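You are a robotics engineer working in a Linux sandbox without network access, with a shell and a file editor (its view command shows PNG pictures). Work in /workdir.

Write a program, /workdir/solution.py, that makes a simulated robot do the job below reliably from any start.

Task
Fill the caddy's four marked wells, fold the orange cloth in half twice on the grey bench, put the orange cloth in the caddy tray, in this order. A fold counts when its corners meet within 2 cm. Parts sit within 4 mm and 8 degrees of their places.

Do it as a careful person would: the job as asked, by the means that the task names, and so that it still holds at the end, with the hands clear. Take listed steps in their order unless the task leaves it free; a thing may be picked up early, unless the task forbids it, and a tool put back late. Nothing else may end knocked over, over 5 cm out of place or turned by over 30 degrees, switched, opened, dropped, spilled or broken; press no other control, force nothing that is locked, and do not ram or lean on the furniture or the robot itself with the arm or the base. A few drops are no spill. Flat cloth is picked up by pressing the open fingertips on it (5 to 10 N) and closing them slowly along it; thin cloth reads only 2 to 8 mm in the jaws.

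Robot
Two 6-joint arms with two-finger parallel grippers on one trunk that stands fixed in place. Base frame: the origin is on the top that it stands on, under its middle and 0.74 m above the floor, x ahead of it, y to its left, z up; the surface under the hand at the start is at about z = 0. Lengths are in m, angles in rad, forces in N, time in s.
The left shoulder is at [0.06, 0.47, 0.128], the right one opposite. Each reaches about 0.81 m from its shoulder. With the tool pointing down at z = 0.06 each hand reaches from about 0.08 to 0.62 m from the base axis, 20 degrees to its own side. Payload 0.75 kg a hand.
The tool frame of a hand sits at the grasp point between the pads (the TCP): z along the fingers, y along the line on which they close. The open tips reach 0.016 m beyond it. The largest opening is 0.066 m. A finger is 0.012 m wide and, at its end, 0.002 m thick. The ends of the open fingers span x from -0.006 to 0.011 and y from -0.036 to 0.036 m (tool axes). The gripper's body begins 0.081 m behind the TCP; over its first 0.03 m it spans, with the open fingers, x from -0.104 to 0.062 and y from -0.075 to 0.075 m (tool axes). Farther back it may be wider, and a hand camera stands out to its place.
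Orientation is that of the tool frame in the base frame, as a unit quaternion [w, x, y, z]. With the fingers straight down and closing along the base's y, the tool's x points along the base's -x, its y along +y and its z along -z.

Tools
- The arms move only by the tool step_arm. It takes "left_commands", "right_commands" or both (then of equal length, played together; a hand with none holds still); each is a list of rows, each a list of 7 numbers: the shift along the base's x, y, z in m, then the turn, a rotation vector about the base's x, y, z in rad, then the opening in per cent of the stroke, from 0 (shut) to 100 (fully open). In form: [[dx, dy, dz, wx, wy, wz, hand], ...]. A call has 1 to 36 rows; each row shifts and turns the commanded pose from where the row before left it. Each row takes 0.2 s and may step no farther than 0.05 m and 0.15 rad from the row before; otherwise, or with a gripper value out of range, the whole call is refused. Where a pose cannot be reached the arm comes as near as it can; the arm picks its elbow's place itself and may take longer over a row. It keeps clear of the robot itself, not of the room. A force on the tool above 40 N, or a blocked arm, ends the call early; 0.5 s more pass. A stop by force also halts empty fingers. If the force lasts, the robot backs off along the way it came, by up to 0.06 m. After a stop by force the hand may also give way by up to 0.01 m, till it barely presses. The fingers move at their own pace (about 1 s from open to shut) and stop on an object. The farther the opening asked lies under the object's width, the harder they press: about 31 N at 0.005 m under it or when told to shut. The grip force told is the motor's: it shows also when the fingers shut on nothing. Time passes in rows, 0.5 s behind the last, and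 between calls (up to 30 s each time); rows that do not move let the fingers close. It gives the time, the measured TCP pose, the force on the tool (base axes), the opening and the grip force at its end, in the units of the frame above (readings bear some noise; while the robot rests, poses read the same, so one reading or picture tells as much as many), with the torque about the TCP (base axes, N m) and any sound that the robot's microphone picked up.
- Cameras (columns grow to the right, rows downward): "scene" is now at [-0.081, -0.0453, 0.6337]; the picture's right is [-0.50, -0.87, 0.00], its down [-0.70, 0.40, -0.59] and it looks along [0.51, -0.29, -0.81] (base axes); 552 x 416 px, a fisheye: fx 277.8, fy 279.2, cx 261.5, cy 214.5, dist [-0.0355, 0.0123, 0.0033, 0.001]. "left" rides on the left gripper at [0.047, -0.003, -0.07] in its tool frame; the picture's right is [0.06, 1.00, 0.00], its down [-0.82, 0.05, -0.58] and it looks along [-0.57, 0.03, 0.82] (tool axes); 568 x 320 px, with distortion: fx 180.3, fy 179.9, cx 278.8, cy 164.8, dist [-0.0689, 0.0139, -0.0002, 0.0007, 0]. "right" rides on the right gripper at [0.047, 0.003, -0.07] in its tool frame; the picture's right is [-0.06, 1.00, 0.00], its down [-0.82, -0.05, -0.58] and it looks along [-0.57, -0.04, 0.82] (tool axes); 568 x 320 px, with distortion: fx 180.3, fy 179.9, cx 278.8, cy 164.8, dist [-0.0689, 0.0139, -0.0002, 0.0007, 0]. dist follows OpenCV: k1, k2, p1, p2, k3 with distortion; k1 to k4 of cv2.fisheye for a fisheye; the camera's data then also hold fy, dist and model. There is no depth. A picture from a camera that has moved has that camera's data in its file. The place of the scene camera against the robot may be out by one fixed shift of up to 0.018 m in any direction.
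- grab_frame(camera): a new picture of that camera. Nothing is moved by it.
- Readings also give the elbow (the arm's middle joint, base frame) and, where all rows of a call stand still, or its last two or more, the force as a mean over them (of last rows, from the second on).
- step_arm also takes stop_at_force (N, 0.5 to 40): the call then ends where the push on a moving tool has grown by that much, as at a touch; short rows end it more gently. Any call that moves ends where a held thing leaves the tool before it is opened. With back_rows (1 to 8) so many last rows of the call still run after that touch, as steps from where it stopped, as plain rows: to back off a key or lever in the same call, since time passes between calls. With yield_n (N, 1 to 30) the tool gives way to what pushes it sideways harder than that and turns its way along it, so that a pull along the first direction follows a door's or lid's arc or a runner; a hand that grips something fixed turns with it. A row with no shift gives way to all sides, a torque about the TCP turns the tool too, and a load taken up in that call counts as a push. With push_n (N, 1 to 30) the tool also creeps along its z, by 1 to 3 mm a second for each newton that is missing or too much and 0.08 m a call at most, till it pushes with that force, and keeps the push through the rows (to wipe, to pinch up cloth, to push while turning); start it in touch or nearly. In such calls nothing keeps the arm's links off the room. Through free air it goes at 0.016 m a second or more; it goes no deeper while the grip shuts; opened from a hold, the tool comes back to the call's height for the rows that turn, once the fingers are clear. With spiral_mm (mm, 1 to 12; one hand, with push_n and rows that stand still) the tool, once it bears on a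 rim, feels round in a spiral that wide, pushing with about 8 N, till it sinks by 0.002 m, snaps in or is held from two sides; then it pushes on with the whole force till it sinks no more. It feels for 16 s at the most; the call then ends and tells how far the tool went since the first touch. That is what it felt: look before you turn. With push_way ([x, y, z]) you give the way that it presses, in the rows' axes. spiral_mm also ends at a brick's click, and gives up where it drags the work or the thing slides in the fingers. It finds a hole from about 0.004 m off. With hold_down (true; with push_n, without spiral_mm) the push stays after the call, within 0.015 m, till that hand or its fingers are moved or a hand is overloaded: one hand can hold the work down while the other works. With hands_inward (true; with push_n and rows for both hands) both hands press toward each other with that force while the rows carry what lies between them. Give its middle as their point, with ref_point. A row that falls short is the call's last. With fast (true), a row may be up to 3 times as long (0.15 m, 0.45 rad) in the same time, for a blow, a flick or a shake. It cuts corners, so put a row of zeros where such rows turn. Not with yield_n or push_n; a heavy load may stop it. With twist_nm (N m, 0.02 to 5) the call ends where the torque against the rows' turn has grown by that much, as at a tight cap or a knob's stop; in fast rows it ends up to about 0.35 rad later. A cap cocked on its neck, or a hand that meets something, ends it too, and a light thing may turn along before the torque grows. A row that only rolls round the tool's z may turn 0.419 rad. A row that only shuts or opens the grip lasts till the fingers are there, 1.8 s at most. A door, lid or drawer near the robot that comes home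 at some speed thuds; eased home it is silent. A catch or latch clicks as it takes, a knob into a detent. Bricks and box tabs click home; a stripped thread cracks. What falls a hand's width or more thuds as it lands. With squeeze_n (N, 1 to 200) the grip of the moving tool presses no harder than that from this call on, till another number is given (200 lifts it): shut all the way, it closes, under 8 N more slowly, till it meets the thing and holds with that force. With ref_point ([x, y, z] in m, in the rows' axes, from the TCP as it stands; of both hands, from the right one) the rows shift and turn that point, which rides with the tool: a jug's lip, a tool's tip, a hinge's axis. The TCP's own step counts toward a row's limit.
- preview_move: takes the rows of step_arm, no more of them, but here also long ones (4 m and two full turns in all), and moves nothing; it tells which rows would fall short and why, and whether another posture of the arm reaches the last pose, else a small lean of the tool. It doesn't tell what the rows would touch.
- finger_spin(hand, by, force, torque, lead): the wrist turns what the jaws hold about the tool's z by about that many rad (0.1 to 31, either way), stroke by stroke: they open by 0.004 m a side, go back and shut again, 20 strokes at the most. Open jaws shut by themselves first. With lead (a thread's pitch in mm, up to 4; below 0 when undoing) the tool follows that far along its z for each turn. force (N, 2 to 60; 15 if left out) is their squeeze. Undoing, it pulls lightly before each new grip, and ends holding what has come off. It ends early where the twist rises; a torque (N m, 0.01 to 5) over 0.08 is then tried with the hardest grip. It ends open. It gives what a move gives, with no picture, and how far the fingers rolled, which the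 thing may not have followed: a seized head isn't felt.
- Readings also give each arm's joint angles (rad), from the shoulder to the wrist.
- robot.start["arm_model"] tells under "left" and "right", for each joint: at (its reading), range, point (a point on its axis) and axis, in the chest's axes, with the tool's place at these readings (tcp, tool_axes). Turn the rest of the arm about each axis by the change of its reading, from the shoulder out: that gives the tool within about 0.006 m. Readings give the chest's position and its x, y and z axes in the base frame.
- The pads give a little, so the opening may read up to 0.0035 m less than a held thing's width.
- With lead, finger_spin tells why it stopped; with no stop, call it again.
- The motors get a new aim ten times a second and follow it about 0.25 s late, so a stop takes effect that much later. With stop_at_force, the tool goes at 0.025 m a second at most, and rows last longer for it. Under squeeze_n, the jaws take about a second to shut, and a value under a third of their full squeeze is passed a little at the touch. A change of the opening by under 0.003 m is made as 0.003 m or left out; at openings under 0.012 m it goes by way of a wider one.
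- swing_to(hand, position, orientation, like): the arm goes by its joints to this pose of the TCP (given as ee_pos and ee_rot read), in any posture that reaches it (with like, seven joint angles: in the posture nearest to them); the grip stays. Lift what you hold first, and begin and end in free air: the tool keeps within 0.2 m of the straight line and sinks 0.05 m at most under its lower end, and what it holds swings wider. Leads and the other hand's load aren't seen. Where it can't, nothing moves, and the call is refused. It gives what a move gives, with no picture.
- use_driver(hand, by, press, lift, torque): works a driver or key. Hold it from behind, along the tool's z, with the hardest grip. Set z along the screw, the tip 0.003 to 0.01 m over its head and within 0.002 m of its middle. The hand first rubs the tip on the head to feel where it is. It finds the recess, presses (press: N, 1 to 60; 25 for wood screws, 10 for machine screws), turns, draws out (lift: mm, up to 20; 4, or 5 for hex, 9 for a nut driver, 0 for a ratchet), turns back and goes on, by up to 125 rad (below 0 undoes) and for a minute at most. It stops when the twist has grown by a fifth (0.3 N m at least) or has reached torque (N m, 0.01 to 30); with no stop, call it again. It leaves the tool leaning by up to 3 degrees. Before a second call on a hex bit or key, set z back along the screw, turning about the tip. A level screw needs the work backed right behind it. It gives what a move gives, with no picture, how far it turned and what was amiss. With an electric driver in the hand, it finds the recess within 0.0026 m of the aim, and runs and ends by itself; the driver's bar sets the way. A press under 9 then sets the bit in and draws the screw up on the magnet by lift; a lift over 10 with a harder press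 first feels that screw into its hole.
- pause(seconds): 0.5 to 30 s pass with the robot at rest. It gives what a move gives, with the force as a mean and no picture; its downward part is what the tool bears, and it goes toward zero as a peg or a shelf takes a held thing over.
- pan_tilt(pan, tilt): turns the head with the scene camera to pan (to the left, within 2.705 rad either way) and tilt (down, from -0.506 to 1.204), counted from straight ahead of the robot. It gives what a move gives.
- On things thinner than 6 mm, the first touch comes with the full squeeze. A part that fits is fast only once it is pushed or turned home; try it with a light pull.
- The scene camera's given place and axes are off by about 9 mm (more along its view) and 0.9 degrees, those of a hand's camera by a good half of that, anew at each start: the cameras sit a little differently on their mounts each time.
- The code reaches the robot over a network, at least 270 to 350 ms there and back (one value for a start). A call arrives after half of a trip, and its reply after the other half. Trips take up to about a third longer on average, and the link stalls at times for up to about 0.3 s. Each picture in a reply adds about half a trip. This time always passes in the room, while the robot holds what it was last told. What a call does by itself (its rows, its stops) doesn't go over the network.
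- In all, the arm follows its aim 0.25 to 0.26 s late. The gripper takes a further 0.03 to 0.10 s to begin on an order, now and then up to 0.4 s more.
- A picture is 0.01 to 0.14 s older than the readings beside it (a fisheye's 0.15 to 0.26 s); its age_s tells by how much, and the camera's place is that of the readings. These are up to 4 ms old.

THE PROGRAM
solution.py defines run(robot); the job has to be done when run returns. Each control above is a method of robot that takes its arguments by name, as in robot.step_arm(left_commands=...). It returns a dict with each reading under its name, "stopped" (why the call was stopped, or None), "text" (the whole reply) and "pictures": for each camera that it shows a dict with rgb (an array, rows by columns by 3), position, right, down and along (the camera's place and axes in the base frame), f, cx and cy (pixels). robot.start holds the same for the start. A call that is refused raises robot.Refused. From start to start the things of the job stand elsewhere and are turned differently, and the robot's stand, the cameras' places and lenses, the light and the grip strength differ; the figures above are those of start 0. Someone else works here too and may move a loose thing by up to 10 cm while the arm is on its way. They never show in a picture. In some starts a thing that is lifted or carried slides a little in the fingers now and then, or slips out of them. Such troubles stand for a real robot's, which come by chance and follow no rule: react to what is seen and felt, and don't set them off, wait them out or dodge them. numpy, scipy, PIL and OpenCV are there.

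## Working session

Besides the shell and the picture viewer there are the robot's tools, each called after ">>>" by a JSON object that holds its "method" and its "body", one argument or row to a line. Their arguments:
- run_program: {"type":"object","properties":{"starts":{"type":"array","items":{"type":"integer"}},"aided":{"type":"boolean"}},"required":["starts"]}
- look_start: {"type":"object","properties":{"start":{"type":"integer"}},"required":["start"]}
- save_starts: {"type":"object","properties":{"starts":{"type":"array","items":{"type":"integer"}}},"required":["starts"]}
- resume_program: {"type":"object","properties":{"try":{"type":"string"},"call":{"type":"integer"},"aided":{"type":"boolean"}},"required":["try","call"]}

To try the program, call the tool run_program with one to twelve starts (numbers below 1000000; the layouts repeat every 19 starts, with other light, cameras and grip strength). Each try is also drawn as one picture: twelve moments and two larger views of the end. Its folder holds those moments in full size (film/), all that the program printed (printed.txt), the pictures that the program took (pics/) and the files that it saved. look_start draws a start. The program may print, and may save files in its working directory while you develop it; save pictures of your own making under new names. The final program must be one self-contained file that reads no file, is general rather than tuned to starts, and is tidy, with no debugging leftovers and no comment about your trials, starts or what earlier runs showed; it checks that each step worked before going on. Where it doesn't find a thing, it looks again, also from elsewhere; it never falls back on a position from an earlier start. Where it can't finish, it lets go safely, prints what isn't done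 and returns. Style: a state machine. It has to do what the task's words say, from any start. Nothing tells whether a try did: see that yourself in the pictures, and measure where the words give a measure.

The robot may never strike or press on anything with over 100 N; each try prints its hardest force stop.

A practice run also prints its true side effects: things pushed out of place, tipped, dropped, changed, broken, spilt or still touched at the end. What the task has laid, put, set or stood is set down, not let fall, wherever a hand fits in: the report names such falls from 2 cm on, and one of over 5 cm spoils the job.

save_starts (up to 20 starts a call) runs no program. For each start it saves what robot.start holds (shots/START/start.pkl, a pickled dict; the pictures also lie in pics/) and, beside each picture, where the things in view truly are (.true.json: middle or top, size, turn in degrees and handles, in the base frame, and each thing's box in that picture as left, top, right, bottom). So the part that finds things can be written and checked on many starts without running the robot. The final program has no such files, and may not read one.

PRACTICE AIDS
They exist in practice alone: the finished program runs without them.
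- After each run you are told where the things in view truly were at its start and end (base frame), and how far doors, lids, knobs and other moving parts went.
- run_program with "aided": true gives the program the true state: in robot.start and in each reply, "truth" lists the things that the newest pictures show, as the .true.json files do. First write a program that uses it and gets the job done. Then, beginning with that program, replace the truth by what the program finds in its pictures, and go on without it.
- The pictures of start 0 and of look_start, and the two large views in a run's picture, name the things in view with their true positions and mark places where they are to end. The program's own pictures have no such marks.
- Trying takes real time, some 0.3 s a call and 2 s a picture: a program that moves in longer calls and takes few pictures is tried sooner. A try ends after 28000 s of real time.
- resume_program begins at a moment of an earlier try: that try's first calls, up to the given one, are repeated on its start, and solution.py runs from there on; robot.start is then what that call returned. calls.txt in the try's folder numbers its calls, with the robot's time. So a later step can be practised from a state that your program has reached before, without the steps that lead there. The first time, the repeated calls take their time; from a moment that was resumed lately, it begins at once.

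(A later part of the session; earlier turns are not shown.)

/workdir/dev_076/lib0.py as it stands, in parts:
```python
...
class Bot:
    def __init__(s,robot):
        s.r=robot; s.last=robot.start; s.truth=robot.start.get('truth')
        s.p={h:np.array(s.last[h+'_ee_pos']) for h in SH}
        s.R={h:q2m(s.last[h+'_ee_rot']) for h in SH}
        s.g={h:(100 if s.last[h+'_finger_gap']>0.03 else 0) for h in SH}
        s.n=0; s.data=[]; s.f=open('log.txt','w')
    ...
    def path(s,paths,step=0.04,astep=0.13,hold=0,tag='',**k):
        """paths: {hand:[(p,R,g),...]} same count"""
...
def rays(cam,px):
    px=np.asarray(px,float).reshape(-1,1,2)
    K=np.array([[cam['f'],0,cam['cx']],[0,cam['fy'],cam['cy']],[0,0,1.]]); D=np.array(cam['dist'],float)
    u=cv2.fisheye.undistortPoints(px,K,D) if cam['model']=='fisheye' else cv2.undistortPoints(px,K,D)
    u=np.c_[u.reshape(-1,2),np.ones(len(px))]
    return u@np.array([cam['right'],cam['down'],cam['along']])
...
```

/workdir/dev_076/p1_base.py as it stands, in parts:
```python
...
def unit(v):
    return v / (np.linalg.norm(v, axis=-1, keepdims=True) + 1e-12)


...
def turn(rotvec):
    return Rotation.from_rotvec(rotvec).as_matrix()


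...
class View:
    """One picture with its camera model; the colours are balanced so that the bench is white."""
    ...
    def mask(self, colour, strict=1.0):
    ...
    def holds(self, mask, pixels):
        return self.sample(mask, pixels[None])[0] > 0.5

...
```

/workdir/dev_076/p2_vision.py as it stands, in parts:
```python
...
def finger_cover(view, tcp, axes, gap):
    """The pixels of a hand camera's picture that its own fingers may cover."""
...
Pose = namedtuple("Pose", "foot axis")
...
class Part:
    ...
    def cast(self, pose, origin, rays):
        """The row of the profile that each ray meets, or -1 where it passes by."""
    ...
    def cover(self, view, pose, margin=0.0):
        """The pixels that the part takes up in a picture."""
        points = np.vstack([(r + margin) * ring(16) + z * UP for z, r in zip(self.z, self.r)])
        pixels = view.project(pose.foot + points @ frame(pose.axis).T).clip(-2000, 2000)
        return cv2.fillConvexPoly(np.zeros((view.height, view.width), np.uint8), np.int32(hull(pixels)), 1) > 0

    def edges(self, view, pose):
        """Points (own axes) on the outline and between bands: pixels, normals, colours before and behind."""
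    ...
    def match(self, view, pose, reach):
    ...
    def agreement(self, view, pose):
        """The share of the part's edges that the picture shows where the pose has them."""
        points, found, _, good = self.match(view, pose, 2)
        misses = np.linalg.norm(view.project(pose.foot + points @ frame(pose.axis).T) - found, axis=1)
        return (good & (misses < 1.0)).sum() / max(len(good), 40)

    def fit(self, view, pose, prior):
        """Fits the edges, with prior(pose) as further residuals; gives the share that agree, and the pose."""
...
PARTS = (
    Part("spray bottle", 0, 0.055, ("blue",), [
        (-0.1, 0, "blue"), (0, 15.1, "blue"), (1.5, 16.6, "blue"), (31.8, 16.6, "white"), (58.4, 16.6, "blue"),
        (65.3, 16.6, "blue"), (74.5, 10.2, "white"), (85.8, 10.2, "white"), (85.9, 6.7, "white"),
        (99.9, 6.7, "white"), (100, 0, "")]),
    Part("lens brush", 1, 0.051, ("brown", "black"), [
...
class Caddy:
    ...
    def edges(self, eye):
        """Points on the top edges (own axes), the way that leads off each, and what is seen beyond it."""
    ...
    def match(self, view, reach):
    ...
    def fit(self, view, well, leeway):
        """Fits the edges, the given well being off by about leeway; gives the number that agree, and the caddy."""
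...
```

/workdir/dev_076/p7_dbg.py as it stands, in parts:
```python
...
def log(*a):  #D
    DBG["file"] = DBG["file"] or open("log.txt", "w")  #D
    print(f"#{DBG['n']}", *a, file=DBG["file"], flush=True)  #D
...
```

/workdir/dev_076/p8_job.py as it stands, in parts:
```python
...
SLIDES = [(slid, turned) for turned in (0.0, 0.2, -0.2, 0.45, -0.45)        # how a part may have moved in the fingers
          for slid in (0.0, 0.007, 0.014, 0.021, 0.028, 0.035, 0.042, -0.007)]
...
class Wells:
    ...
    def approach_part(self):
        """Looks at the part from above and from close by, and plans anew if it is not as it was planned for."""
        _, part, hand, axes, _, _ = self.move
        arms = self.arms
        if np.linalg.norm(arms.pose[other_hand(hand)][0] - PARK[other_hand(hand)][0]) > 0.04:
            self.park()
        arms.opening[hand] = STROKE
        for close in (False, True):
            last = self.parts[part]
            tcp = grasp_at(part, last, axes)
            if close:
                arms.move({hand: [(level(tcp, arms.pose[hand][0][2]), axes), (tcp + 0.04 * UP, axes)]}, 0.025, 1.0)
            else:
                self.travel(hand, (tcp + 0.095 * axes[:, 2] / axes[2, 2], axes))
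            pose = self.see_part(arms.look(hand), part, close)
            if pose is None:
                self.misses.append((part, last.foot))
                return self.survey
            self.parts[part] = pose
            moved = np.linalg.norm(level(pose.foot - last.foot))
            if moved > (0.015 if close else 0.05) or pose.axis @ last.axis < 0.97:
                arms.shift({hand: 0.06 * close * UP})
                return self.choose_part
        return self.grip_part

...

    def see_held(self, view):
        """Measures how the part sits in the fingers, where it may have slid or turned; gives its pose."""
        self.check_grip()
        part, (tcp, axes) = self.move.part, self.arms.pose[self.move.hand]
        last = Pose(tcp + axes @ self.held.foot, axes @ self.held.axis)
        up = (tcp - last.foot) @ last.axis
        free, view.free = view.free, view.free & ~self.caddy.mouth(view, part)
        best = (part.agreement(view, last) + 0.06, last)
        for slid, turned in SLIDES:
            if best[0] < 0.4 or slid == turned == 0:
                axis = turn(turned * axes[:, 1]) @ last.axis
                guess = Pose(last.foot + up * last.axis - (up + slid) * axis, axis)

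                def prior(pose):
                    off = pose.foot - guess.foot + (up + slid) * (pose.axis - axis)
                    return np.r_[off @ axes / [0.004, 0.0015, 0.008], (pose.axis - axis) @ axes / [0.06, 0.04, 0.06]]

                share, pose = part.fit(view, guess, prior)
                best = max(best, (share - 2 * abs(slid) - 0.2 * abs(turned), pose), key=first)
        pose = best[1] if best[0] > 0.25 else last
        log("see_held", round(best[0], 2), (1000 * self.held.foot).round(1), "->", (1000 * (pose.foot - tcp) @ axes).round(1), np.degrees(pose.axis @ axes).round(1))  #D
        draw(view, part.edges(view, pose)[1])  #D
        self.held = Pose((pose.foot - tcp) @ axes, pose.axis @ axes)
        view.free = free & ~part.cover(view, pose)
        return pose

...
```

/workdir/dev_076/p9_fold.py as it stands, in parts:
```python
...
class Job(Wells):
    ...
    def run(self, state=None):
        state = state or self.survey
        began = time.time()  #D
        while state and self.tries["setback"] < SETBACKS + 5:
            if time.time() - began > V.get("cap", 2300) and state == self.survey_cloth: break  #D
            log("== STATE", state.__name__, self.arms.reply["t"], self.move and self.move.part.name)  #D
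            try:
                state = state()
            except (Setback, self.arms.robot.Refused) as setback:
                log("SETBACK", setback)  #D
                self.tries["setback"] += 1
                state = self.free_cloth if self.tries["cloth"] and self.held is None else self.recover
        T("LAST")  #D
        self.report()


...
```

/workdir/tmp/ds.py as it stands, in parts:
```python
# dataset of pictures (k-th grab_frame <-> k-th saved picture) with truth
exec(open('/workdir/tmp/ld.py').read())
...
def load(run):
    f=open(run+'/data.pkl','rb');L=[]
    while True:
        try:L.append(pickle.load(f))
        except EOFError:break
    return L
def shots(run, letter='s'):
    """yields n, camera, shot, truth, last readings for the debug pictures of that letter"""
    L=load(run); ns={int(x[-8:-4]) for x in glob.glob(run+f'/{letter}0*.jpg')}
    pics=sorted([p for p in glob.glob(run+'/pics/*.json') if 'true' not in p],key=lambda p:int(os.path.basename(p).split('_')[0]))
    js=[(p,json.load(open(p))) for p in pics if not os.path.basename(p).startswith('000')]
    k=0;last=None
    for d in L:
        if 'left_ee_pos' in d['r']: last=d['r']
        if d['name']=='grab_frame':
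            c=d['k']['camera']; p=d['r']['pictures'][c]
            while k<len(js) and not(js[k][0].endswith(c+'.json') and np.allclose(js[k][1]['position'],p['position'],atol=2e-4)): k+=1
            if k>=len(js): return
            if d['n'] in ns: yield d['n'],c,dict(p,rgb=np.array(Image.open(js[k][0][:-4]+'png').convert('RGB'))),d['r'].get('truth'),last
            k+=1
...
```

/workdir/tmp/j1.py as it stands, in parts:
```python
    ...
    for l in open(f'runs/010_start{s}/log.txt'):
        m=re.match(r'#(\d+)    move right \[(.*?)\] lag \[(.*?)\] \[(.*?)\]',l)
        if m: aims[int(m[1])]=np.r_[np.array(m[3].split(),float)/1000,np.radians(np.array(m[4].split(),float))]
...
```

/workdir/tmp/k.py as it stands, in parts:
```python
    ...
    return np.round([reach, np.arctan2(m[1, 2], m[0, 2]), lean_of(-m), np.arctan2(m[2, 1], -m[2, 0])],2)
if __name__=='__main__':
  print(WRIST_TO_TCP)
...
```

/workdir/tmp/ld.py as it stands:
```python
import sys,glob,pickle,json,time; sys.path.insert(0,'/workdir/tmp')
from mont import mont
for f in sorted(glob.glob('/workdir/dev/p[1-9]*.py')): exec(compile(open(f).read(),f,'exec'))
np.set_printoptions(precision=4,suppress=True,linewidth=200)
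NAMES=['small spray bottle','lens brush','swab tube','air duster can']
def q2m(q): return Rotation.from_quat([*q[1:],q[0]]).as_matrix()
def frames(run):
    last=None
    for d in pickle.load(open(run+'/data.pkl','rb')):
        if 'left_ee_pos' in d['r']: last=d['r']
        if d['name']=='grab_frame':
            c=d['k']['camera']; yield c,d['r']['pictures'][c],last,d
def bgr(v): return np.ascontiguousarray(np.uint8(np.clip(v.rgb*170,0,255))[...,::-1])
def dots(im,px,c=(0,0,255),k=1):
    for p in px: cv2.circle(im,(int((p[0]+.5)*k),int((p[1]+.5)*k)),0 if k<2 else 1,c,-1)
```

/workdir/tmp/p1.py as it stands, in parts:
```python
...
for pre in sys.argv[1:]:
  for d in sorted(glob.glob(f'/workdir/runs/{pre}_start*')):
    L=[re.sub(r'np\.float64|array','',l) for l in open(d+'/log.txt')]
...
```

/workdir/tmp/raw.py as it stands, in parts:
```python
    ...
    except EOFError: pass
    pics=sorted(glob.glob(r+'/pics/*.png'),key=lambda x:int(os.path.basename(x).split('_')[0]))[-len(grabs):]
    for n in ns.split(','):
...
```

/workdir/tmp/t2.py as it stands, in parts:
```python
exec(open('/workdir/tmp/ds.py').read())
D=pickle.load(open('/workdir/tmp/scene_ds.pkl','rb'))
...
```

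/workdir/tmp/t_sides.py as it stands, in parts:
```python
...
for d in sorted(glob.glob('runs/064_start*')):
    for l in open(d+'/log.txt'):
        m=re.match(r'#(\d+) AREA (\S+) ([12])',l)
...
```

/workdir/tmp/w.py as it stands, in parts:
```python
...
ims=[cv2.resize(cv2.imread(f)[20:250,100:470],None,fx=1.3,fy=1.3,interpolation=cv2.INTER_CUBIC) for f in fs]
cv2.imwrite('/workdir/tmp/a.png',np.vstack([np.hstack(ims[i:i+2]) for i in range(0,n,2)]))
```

```bash
cd /workdir; cat > tmp/hd.py <<'E'
# dataset of held-part pictures
exec(open('/workdir/tmp/ds.py').read())
def held_items(run):
    L=load(run); txt=open(run+'/log.txt').read().splitlines()
    pics=sorted([p for p in glob.glob(run+'/pics/*.png')],key=lambda p:int(os.path.basename(p).split('_')[0]))
    grabs=[];last=None
    for d in L:
        if 'left_ee_pos' in d['r'] and d['name']!='grab_frame': last=d['r']
        if d['name']=='grab_frame': grabs.append((d,last))
    pics=pics[-len(grabs):]; G={d['n']:(d,l,p) for (d,l),p in zip(grabs,pics)}
    off={}; part=None; axis=None; state=None; out=[]
    num=lambda s:np.array([float(x) for x in re.findall(r'-?\d+\.?\d*(?:e-?\d+)?',s)])
    for line in txt:
        m=re.match(r'#(\d+) (.*)',line)
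        if not m: continue
        n=int(m[1]); s=m[2]
        if s.startswith('offsets'):
            o=re.findall(r'array\(\[(.*?)\]\), np.float32\((.*?)\)',s); off[G[n][0]['k']['camera']]=num(max(o,key=lambda x:float(x[1]))[0])
        if s.startswith('== STATE'):
            w=s.split(); state=w[2]; part=' '.join(w[4:])
            if state=='grip_part': axis=None
        if s.startswith('see_held') and n in G:
            b=re.findall(r'\[(.*?)\]',s); d,l,p=G[n]; c=d['k']['camera']
            new=(num(b[1])/1000,np.radians(num(b[2])))
            out.append(dict(run=run,n=n,part=part,state=state,hand=c,png=p,shot=d['r']['pictures'][c],last=l,off=off.get(c),before=(num(b[0])/1000,axis if axis is not None else new[1]),after=new,score=float(s.split()[1]),first=axis is None))
            axis=new[1]
    return out
def held_view(it):
    v=View(dict(it['shot'],rgb=np.array(Image.open(it['png']).convert('RGB')))); h=it['hand']
    tcp=np.array(it['last'][h+'_ee_pos']); axes=q2m(it['last'][h+'_ee_rot']); gap=it['last'][h+'_finger_gap']
    v.origin=v.origin-axes@it['off']; v.free=~finger_cover(v,tcp,axes,gap)
    return v,tcp,axes,next(p for p in PARTS if p.name==it['part'])
if __name__=='__main__':
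    D=[]
    for pre in ('031','039','064','076'):
        for r in sorted(glob.glob(f'/workdir/runs/{pre}_start*')):
            try: D+=held_items(r)
            except Exception as e: print(r,repr(e))
    pickle.dump(D,open('/workdir/tmp/held.pkl','wb')); print(len(D))
    for p in PARTS:
        s=np.array([d['score'] for d in D if d['part']==p.name]); print(p.name,len(s),np.percentile(s,[2,10,25,50,75,90]))
    for d in D:
        a=np.degrees(np.arccos(min(1,unit(d['before'][1])@unit(d['after'][1])))); m=1000*np.linalg.norm(d['before'][0]-d['after'][0])
        if (a>5 or m>5) and not d['first']: print(d['run'][14:],d['n'],d['part'],d['state'],d['score'],round(m),round(a))
E
python tmp/hd.py
```

```text
1534
spray bottle 354 [0.3806 0.523  0.58   0.67   0.77   0.82  ]
lens brush 342 [0.11  0.331 0.44  0.53  0.6   0.66 ]
swab tube 521 [0.31 0.57 0.76 0.93 1.   1.04]
air duster 317 [0.6632 0.726  0.78   0.82   0.85   0.89  ]
031_start12 96 swab tube carry_part 0.98 7 3
031_start12 142 air duster align_part 0.78 6 7
031_start12 153 air duster seat_part 0.7 12 16
031_start14 153 swab tube align_part 0.77 5 4
031_start14 196 swab tube seat_part 0.34 10 11
031_start17 137 swab tube seat_part 0.83 5 5
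031_start18 44 lens brush carry_part 0.41 9 10
031_start18 58 lens brush seat_part 0.27 18 27
031_start3 124 lens brush align_part 0.51 9 9
039_start12 141 air duster align_part 0.79 4 6
039_start17 147 swab tube seat_part 0.87 5 4
039_start4 93 swab tube seat_part 0.4 13 9
039_start4 105 swab tube align_part 0.41 11 1
039_start4 115 swab tube seat_part 0.53 9 12
064_start3 59 swab tube seat_part 0.45 5 10
076_start14 154 swab tube seat_part 0.4 11 13
076_start14 202 swab tube seat_part 0.29 9 10
076_start15 55 lens brush seat_part 0.25 31 28
076_start2 139 air duster carry_part 0.79 5 0
```

```bash
cd /workdir; cat > tmp/h1.py <<'E'
exec(open('/workdir/tmp/hd.py').read().replace("__name__=='__main__'","0"))
D=pickle.load(open('/workdir/tmp/held.pkl','rb'))
def overlap(self, view, pose):
    pixels = np.argwhere((self.cover(view, pose, 0.008) & view.free)[::3, ::3])[:, ::-1] * 3.0
    if len(pixels)==0: return 0.0
    expected = self.colours[self.cast(pose, view.origin, view.rays(pixels))] == self.marks[0]
    seen = view.holds(view.mask(self.marks[0], 0.7), pixels)
    return (expected & seen).sum() / max((expected | seen).sum(), 20)
R={}
t=time.time()
for it in D[::3]+[d for d in D if d['score']<0.42]:
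    v,tcp,axes,part=held_view(it); pose=Pose(tcp+axes@it['after'][0],unit(axes@it['after'][1]))
    o=overlap(part,v,pose); R.setdefault(part.name,[]).append(o)
    if o<0.6: print(it['run'][14:],it['n'],part.name,it['state'],it['score'],round(o,2),end=' | ')
print(time.time()-t)
for k,v in R.items(): print(k,np.percentile(v,[2,10,25,50,75,90]))
E
python tmp/h1.py
```

```text
031_start14 53 lens brush carry_part 0.28 0.45 | 039_start4 95 swab tube align_part 0.64 0.47 | 039_start4 109 swab tube align_part 0.41 0.44 | 039_start4 117 swab tube align_part 0.58 0.51 | 039_start4 128 swab tube seat_part 0.62 0.55 | 064_start3 61 swab tube align_part 0.56 0.58 | 076_start14 103 swab tube carry_part 0.54 0.53 | 076_start14 214 swab tube align_part 0.73 0.55 | 076_start14 232 swab tube seat_part 0.19 0.08 | 076_start14 241 swab tube align_part 0.7 0.31 | 076_start14 252 swab tube align_part 0.75 0.28 | 076_start14 259 swab tube align_part 0.72 0.33 | 076_start14 267 swab tube align_part 0.74 0.55 | 076_start14 276 swab tube seat_part 0.48 0.3 | 031_start14 53 lens brush carry_part 0.28 0.45 | 031_start18 68 lens brush seat_part 0.06 0.52 | 039_start14 40 lens brush carry_part 0.34 0.53 | 039_start4 93 swab tube seat_part 0.4 0.09 | 039_start4 105 swab tube align_part 0.41 0.5 | 039_start4 109 swab tube align_part 0.41 0.44 | 039_start4 113 swab tube align_part 0.41 0.45 | 076_start14 232 swab tube seat_part 0.19 0.08 | 076_start14 265 swab tube seat_part 0.26 0.26 | 076_start15 55 lens brush seat_part 0.25 0.58 | 076_start15 57 lens brush align_part 0.31 0.58 | 076_start15 66 lens brush align_part 0.06 0.6 | 076_start15 68 lens brush seat_part 0.24 0.34 | 23.439172506332397
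air duster [0.8309 0.8821 0.9076 0.9271 0.9404 0.9592]
swab tube [0.2825 0.6626 0.8654 0.9339 0.9607 0.9721]
lens brush [0.5268 0.7061 0.8366 0.8855 0.9181 0.9355]
spray bottle [0.7688 0.8147 0.8565 0.9117 0.936  0.9517]
```

```bash
cd /workdir; cat > tmp/h2.py <<'E'
exec(open('/workdir/tmp/hd.py').read().replace("__name__=='__main__'","0"))
D=pickle.load(open('/workdir/tmp/held.pkl','rb'))
def overlap(self, view, pose):
    pixels = np.argwhere((self.cover(view, pose, 0.008) & view.free)[::3, ::3])[:, ::-1] * 3.0
    if len(pixels)==0: return 0.0
    expected = self.colours[self.cast(pose, view.origin, view.rays(pixels))] == self.marks[0]
    seen = view.holds(view.mask(self.marks[0], 0.7), pixels)
    return (expected & seen).sum() / max((expected | seen).sum(), 20)
def find(part,view,last,tcp,axes):
    up = (tcp - last.foot) @ last.axis
    best = (part.agreement(view, last) + overlap(part,view,last)+ 0.06, last); k=0
    for slid, turned in SLIDES:
        if best[0] < LIM[part.name] or slid == turned == 0:
            k+=1
            axis = turn(turned * axes[:, 1]) @ last.axis
            guess = Pose(last.foot + up * last.axis - (up + slid) * axis, axis)
            def prior(pose):
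                off = pose.foot - guess.foot + (up + slid) * (pose.axis - axis)
                return np.r_[off @ axes / [0.004, 0.0015, 0.008], (pose.axis - axis) @ axes / [0.06, 0.04, 0.06]]
            share, pose = part.fit(view, guess, prior)
            best = max(best, (share + overlap(part,view,pose) - 2 * abs(slid) - 0.2 * abs(turned), pose), key=first)
    return best,k
LIM={p.name:9 for p in PARTS}
ims=[]
for a in sys.argv[1:]:
    r,ns=a.split(':'); prev=None
    for n in ns.split(','):
        it=next(d for d in D if d['run'].endswith(r) and d['n']==int(n))
        v,tcp,axes,part=held_view(it); b=prev or it['before']; last=Pose(tcp+axes@b[0],unit(axes@b[1])); t=time.time()
        (s,pose),k=find(part,v,last,tcp,axes); old=Pose(tcp+axes@it['after'][0],unit(axes@it['after'][1]))
        prev=((pose.foot-tcp)@axes,pose.axis@axes)
        print(r,n,'old %.2f %.2f'%(part.agreement(v,old),overlap(part,v,old)),'new %.2f %.2f'%(part.agreement(v,pose),overlap(part,v,pose)),(1000*it['after'][0]).round(1),(1000*prev[0]).round(1),np.degrees(it['after'][1]).round(),np.degrees(prev[1]).round(),k,round(time.time()-t,1))
        im=cv2.resize(bgr(v),None,fx=2,fy=2,interpolation=cv2.INTER_CUBIC); dots(im,part.edges(v,old)[1],(0,0,255),2); dots(im,part.edges(v,pose)[1],(0,255,255),2); ims.append(im[60:560,400:740])
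while len(ims)%4: ims.append(ims[0]*0)
cv2.imwrite('tmp/a.png',np.vstack([np.hstack(ims[i:i+4]) for i in range(0,len(ims),4)]))
E
python tmp/h2.py 076_start14:154,156,165,202,241 039_start4:93,105 076_start15:55
```

```text
076_start14 154 old 0.32 0.93 new 0.37 0.94 [34.4  1.9 42.7] [32.7  1.4 43.7] [-31.  -3. -48.] [-31.  -2. -48.] 40 4.4
076_start14 156 old 0.23 0.96 new 0.53 0.95 [32.7  0.4 44.7] [31.3  0.6 45.1] [-31.  -1. -48.] [-30.  -1. -49.] 40 5.3
076_start14 165 old 0.14 0.94 new 0.72 0.71 [32.4  0.2 45. ] [26.1  0.9 42.8] [-31.  -1. -48.] [-22.  -0. -53.] 40 5.0
076_start14 202 old 0.17 0.71 new 0.36 0.72 [41.4  0.2 31.3] [39.7  0.2 32.3] [-43.  -0. -38.] [-43.   0. -38.] 40 3.1
076_start14 241 old 0.06 0.31 new 0.64 0.32 [40.1  0.2 30.9] [37.4  1.  32.8] [-44.  -0. -37.] [-43.  -0. -38.] 40 5.1
039_start4 93 old 0.19 0.09 new 0.75 0.65 [13.3 -0.2 38.7] [25.   0.4 53.2] [ -8.  -0. -57.] [-19.  -0. -54.] 40 5.4
039_start4 105 old 0.28 0.50 new 0.63 0.87 [18.7 -0.6 48.4] [27.4 -0.6 45.7] [-11.   0. -56.] [-31.   0. -48.] 40 5.2
076_start15 55 old 0.27 0.58 new 0.10 0.91 [-24.3   0.6  47.9] [ 6.1  0.1 51.7] [ 23.  -0. -53.] [ -4.   0. -57.] 40 1.2
```

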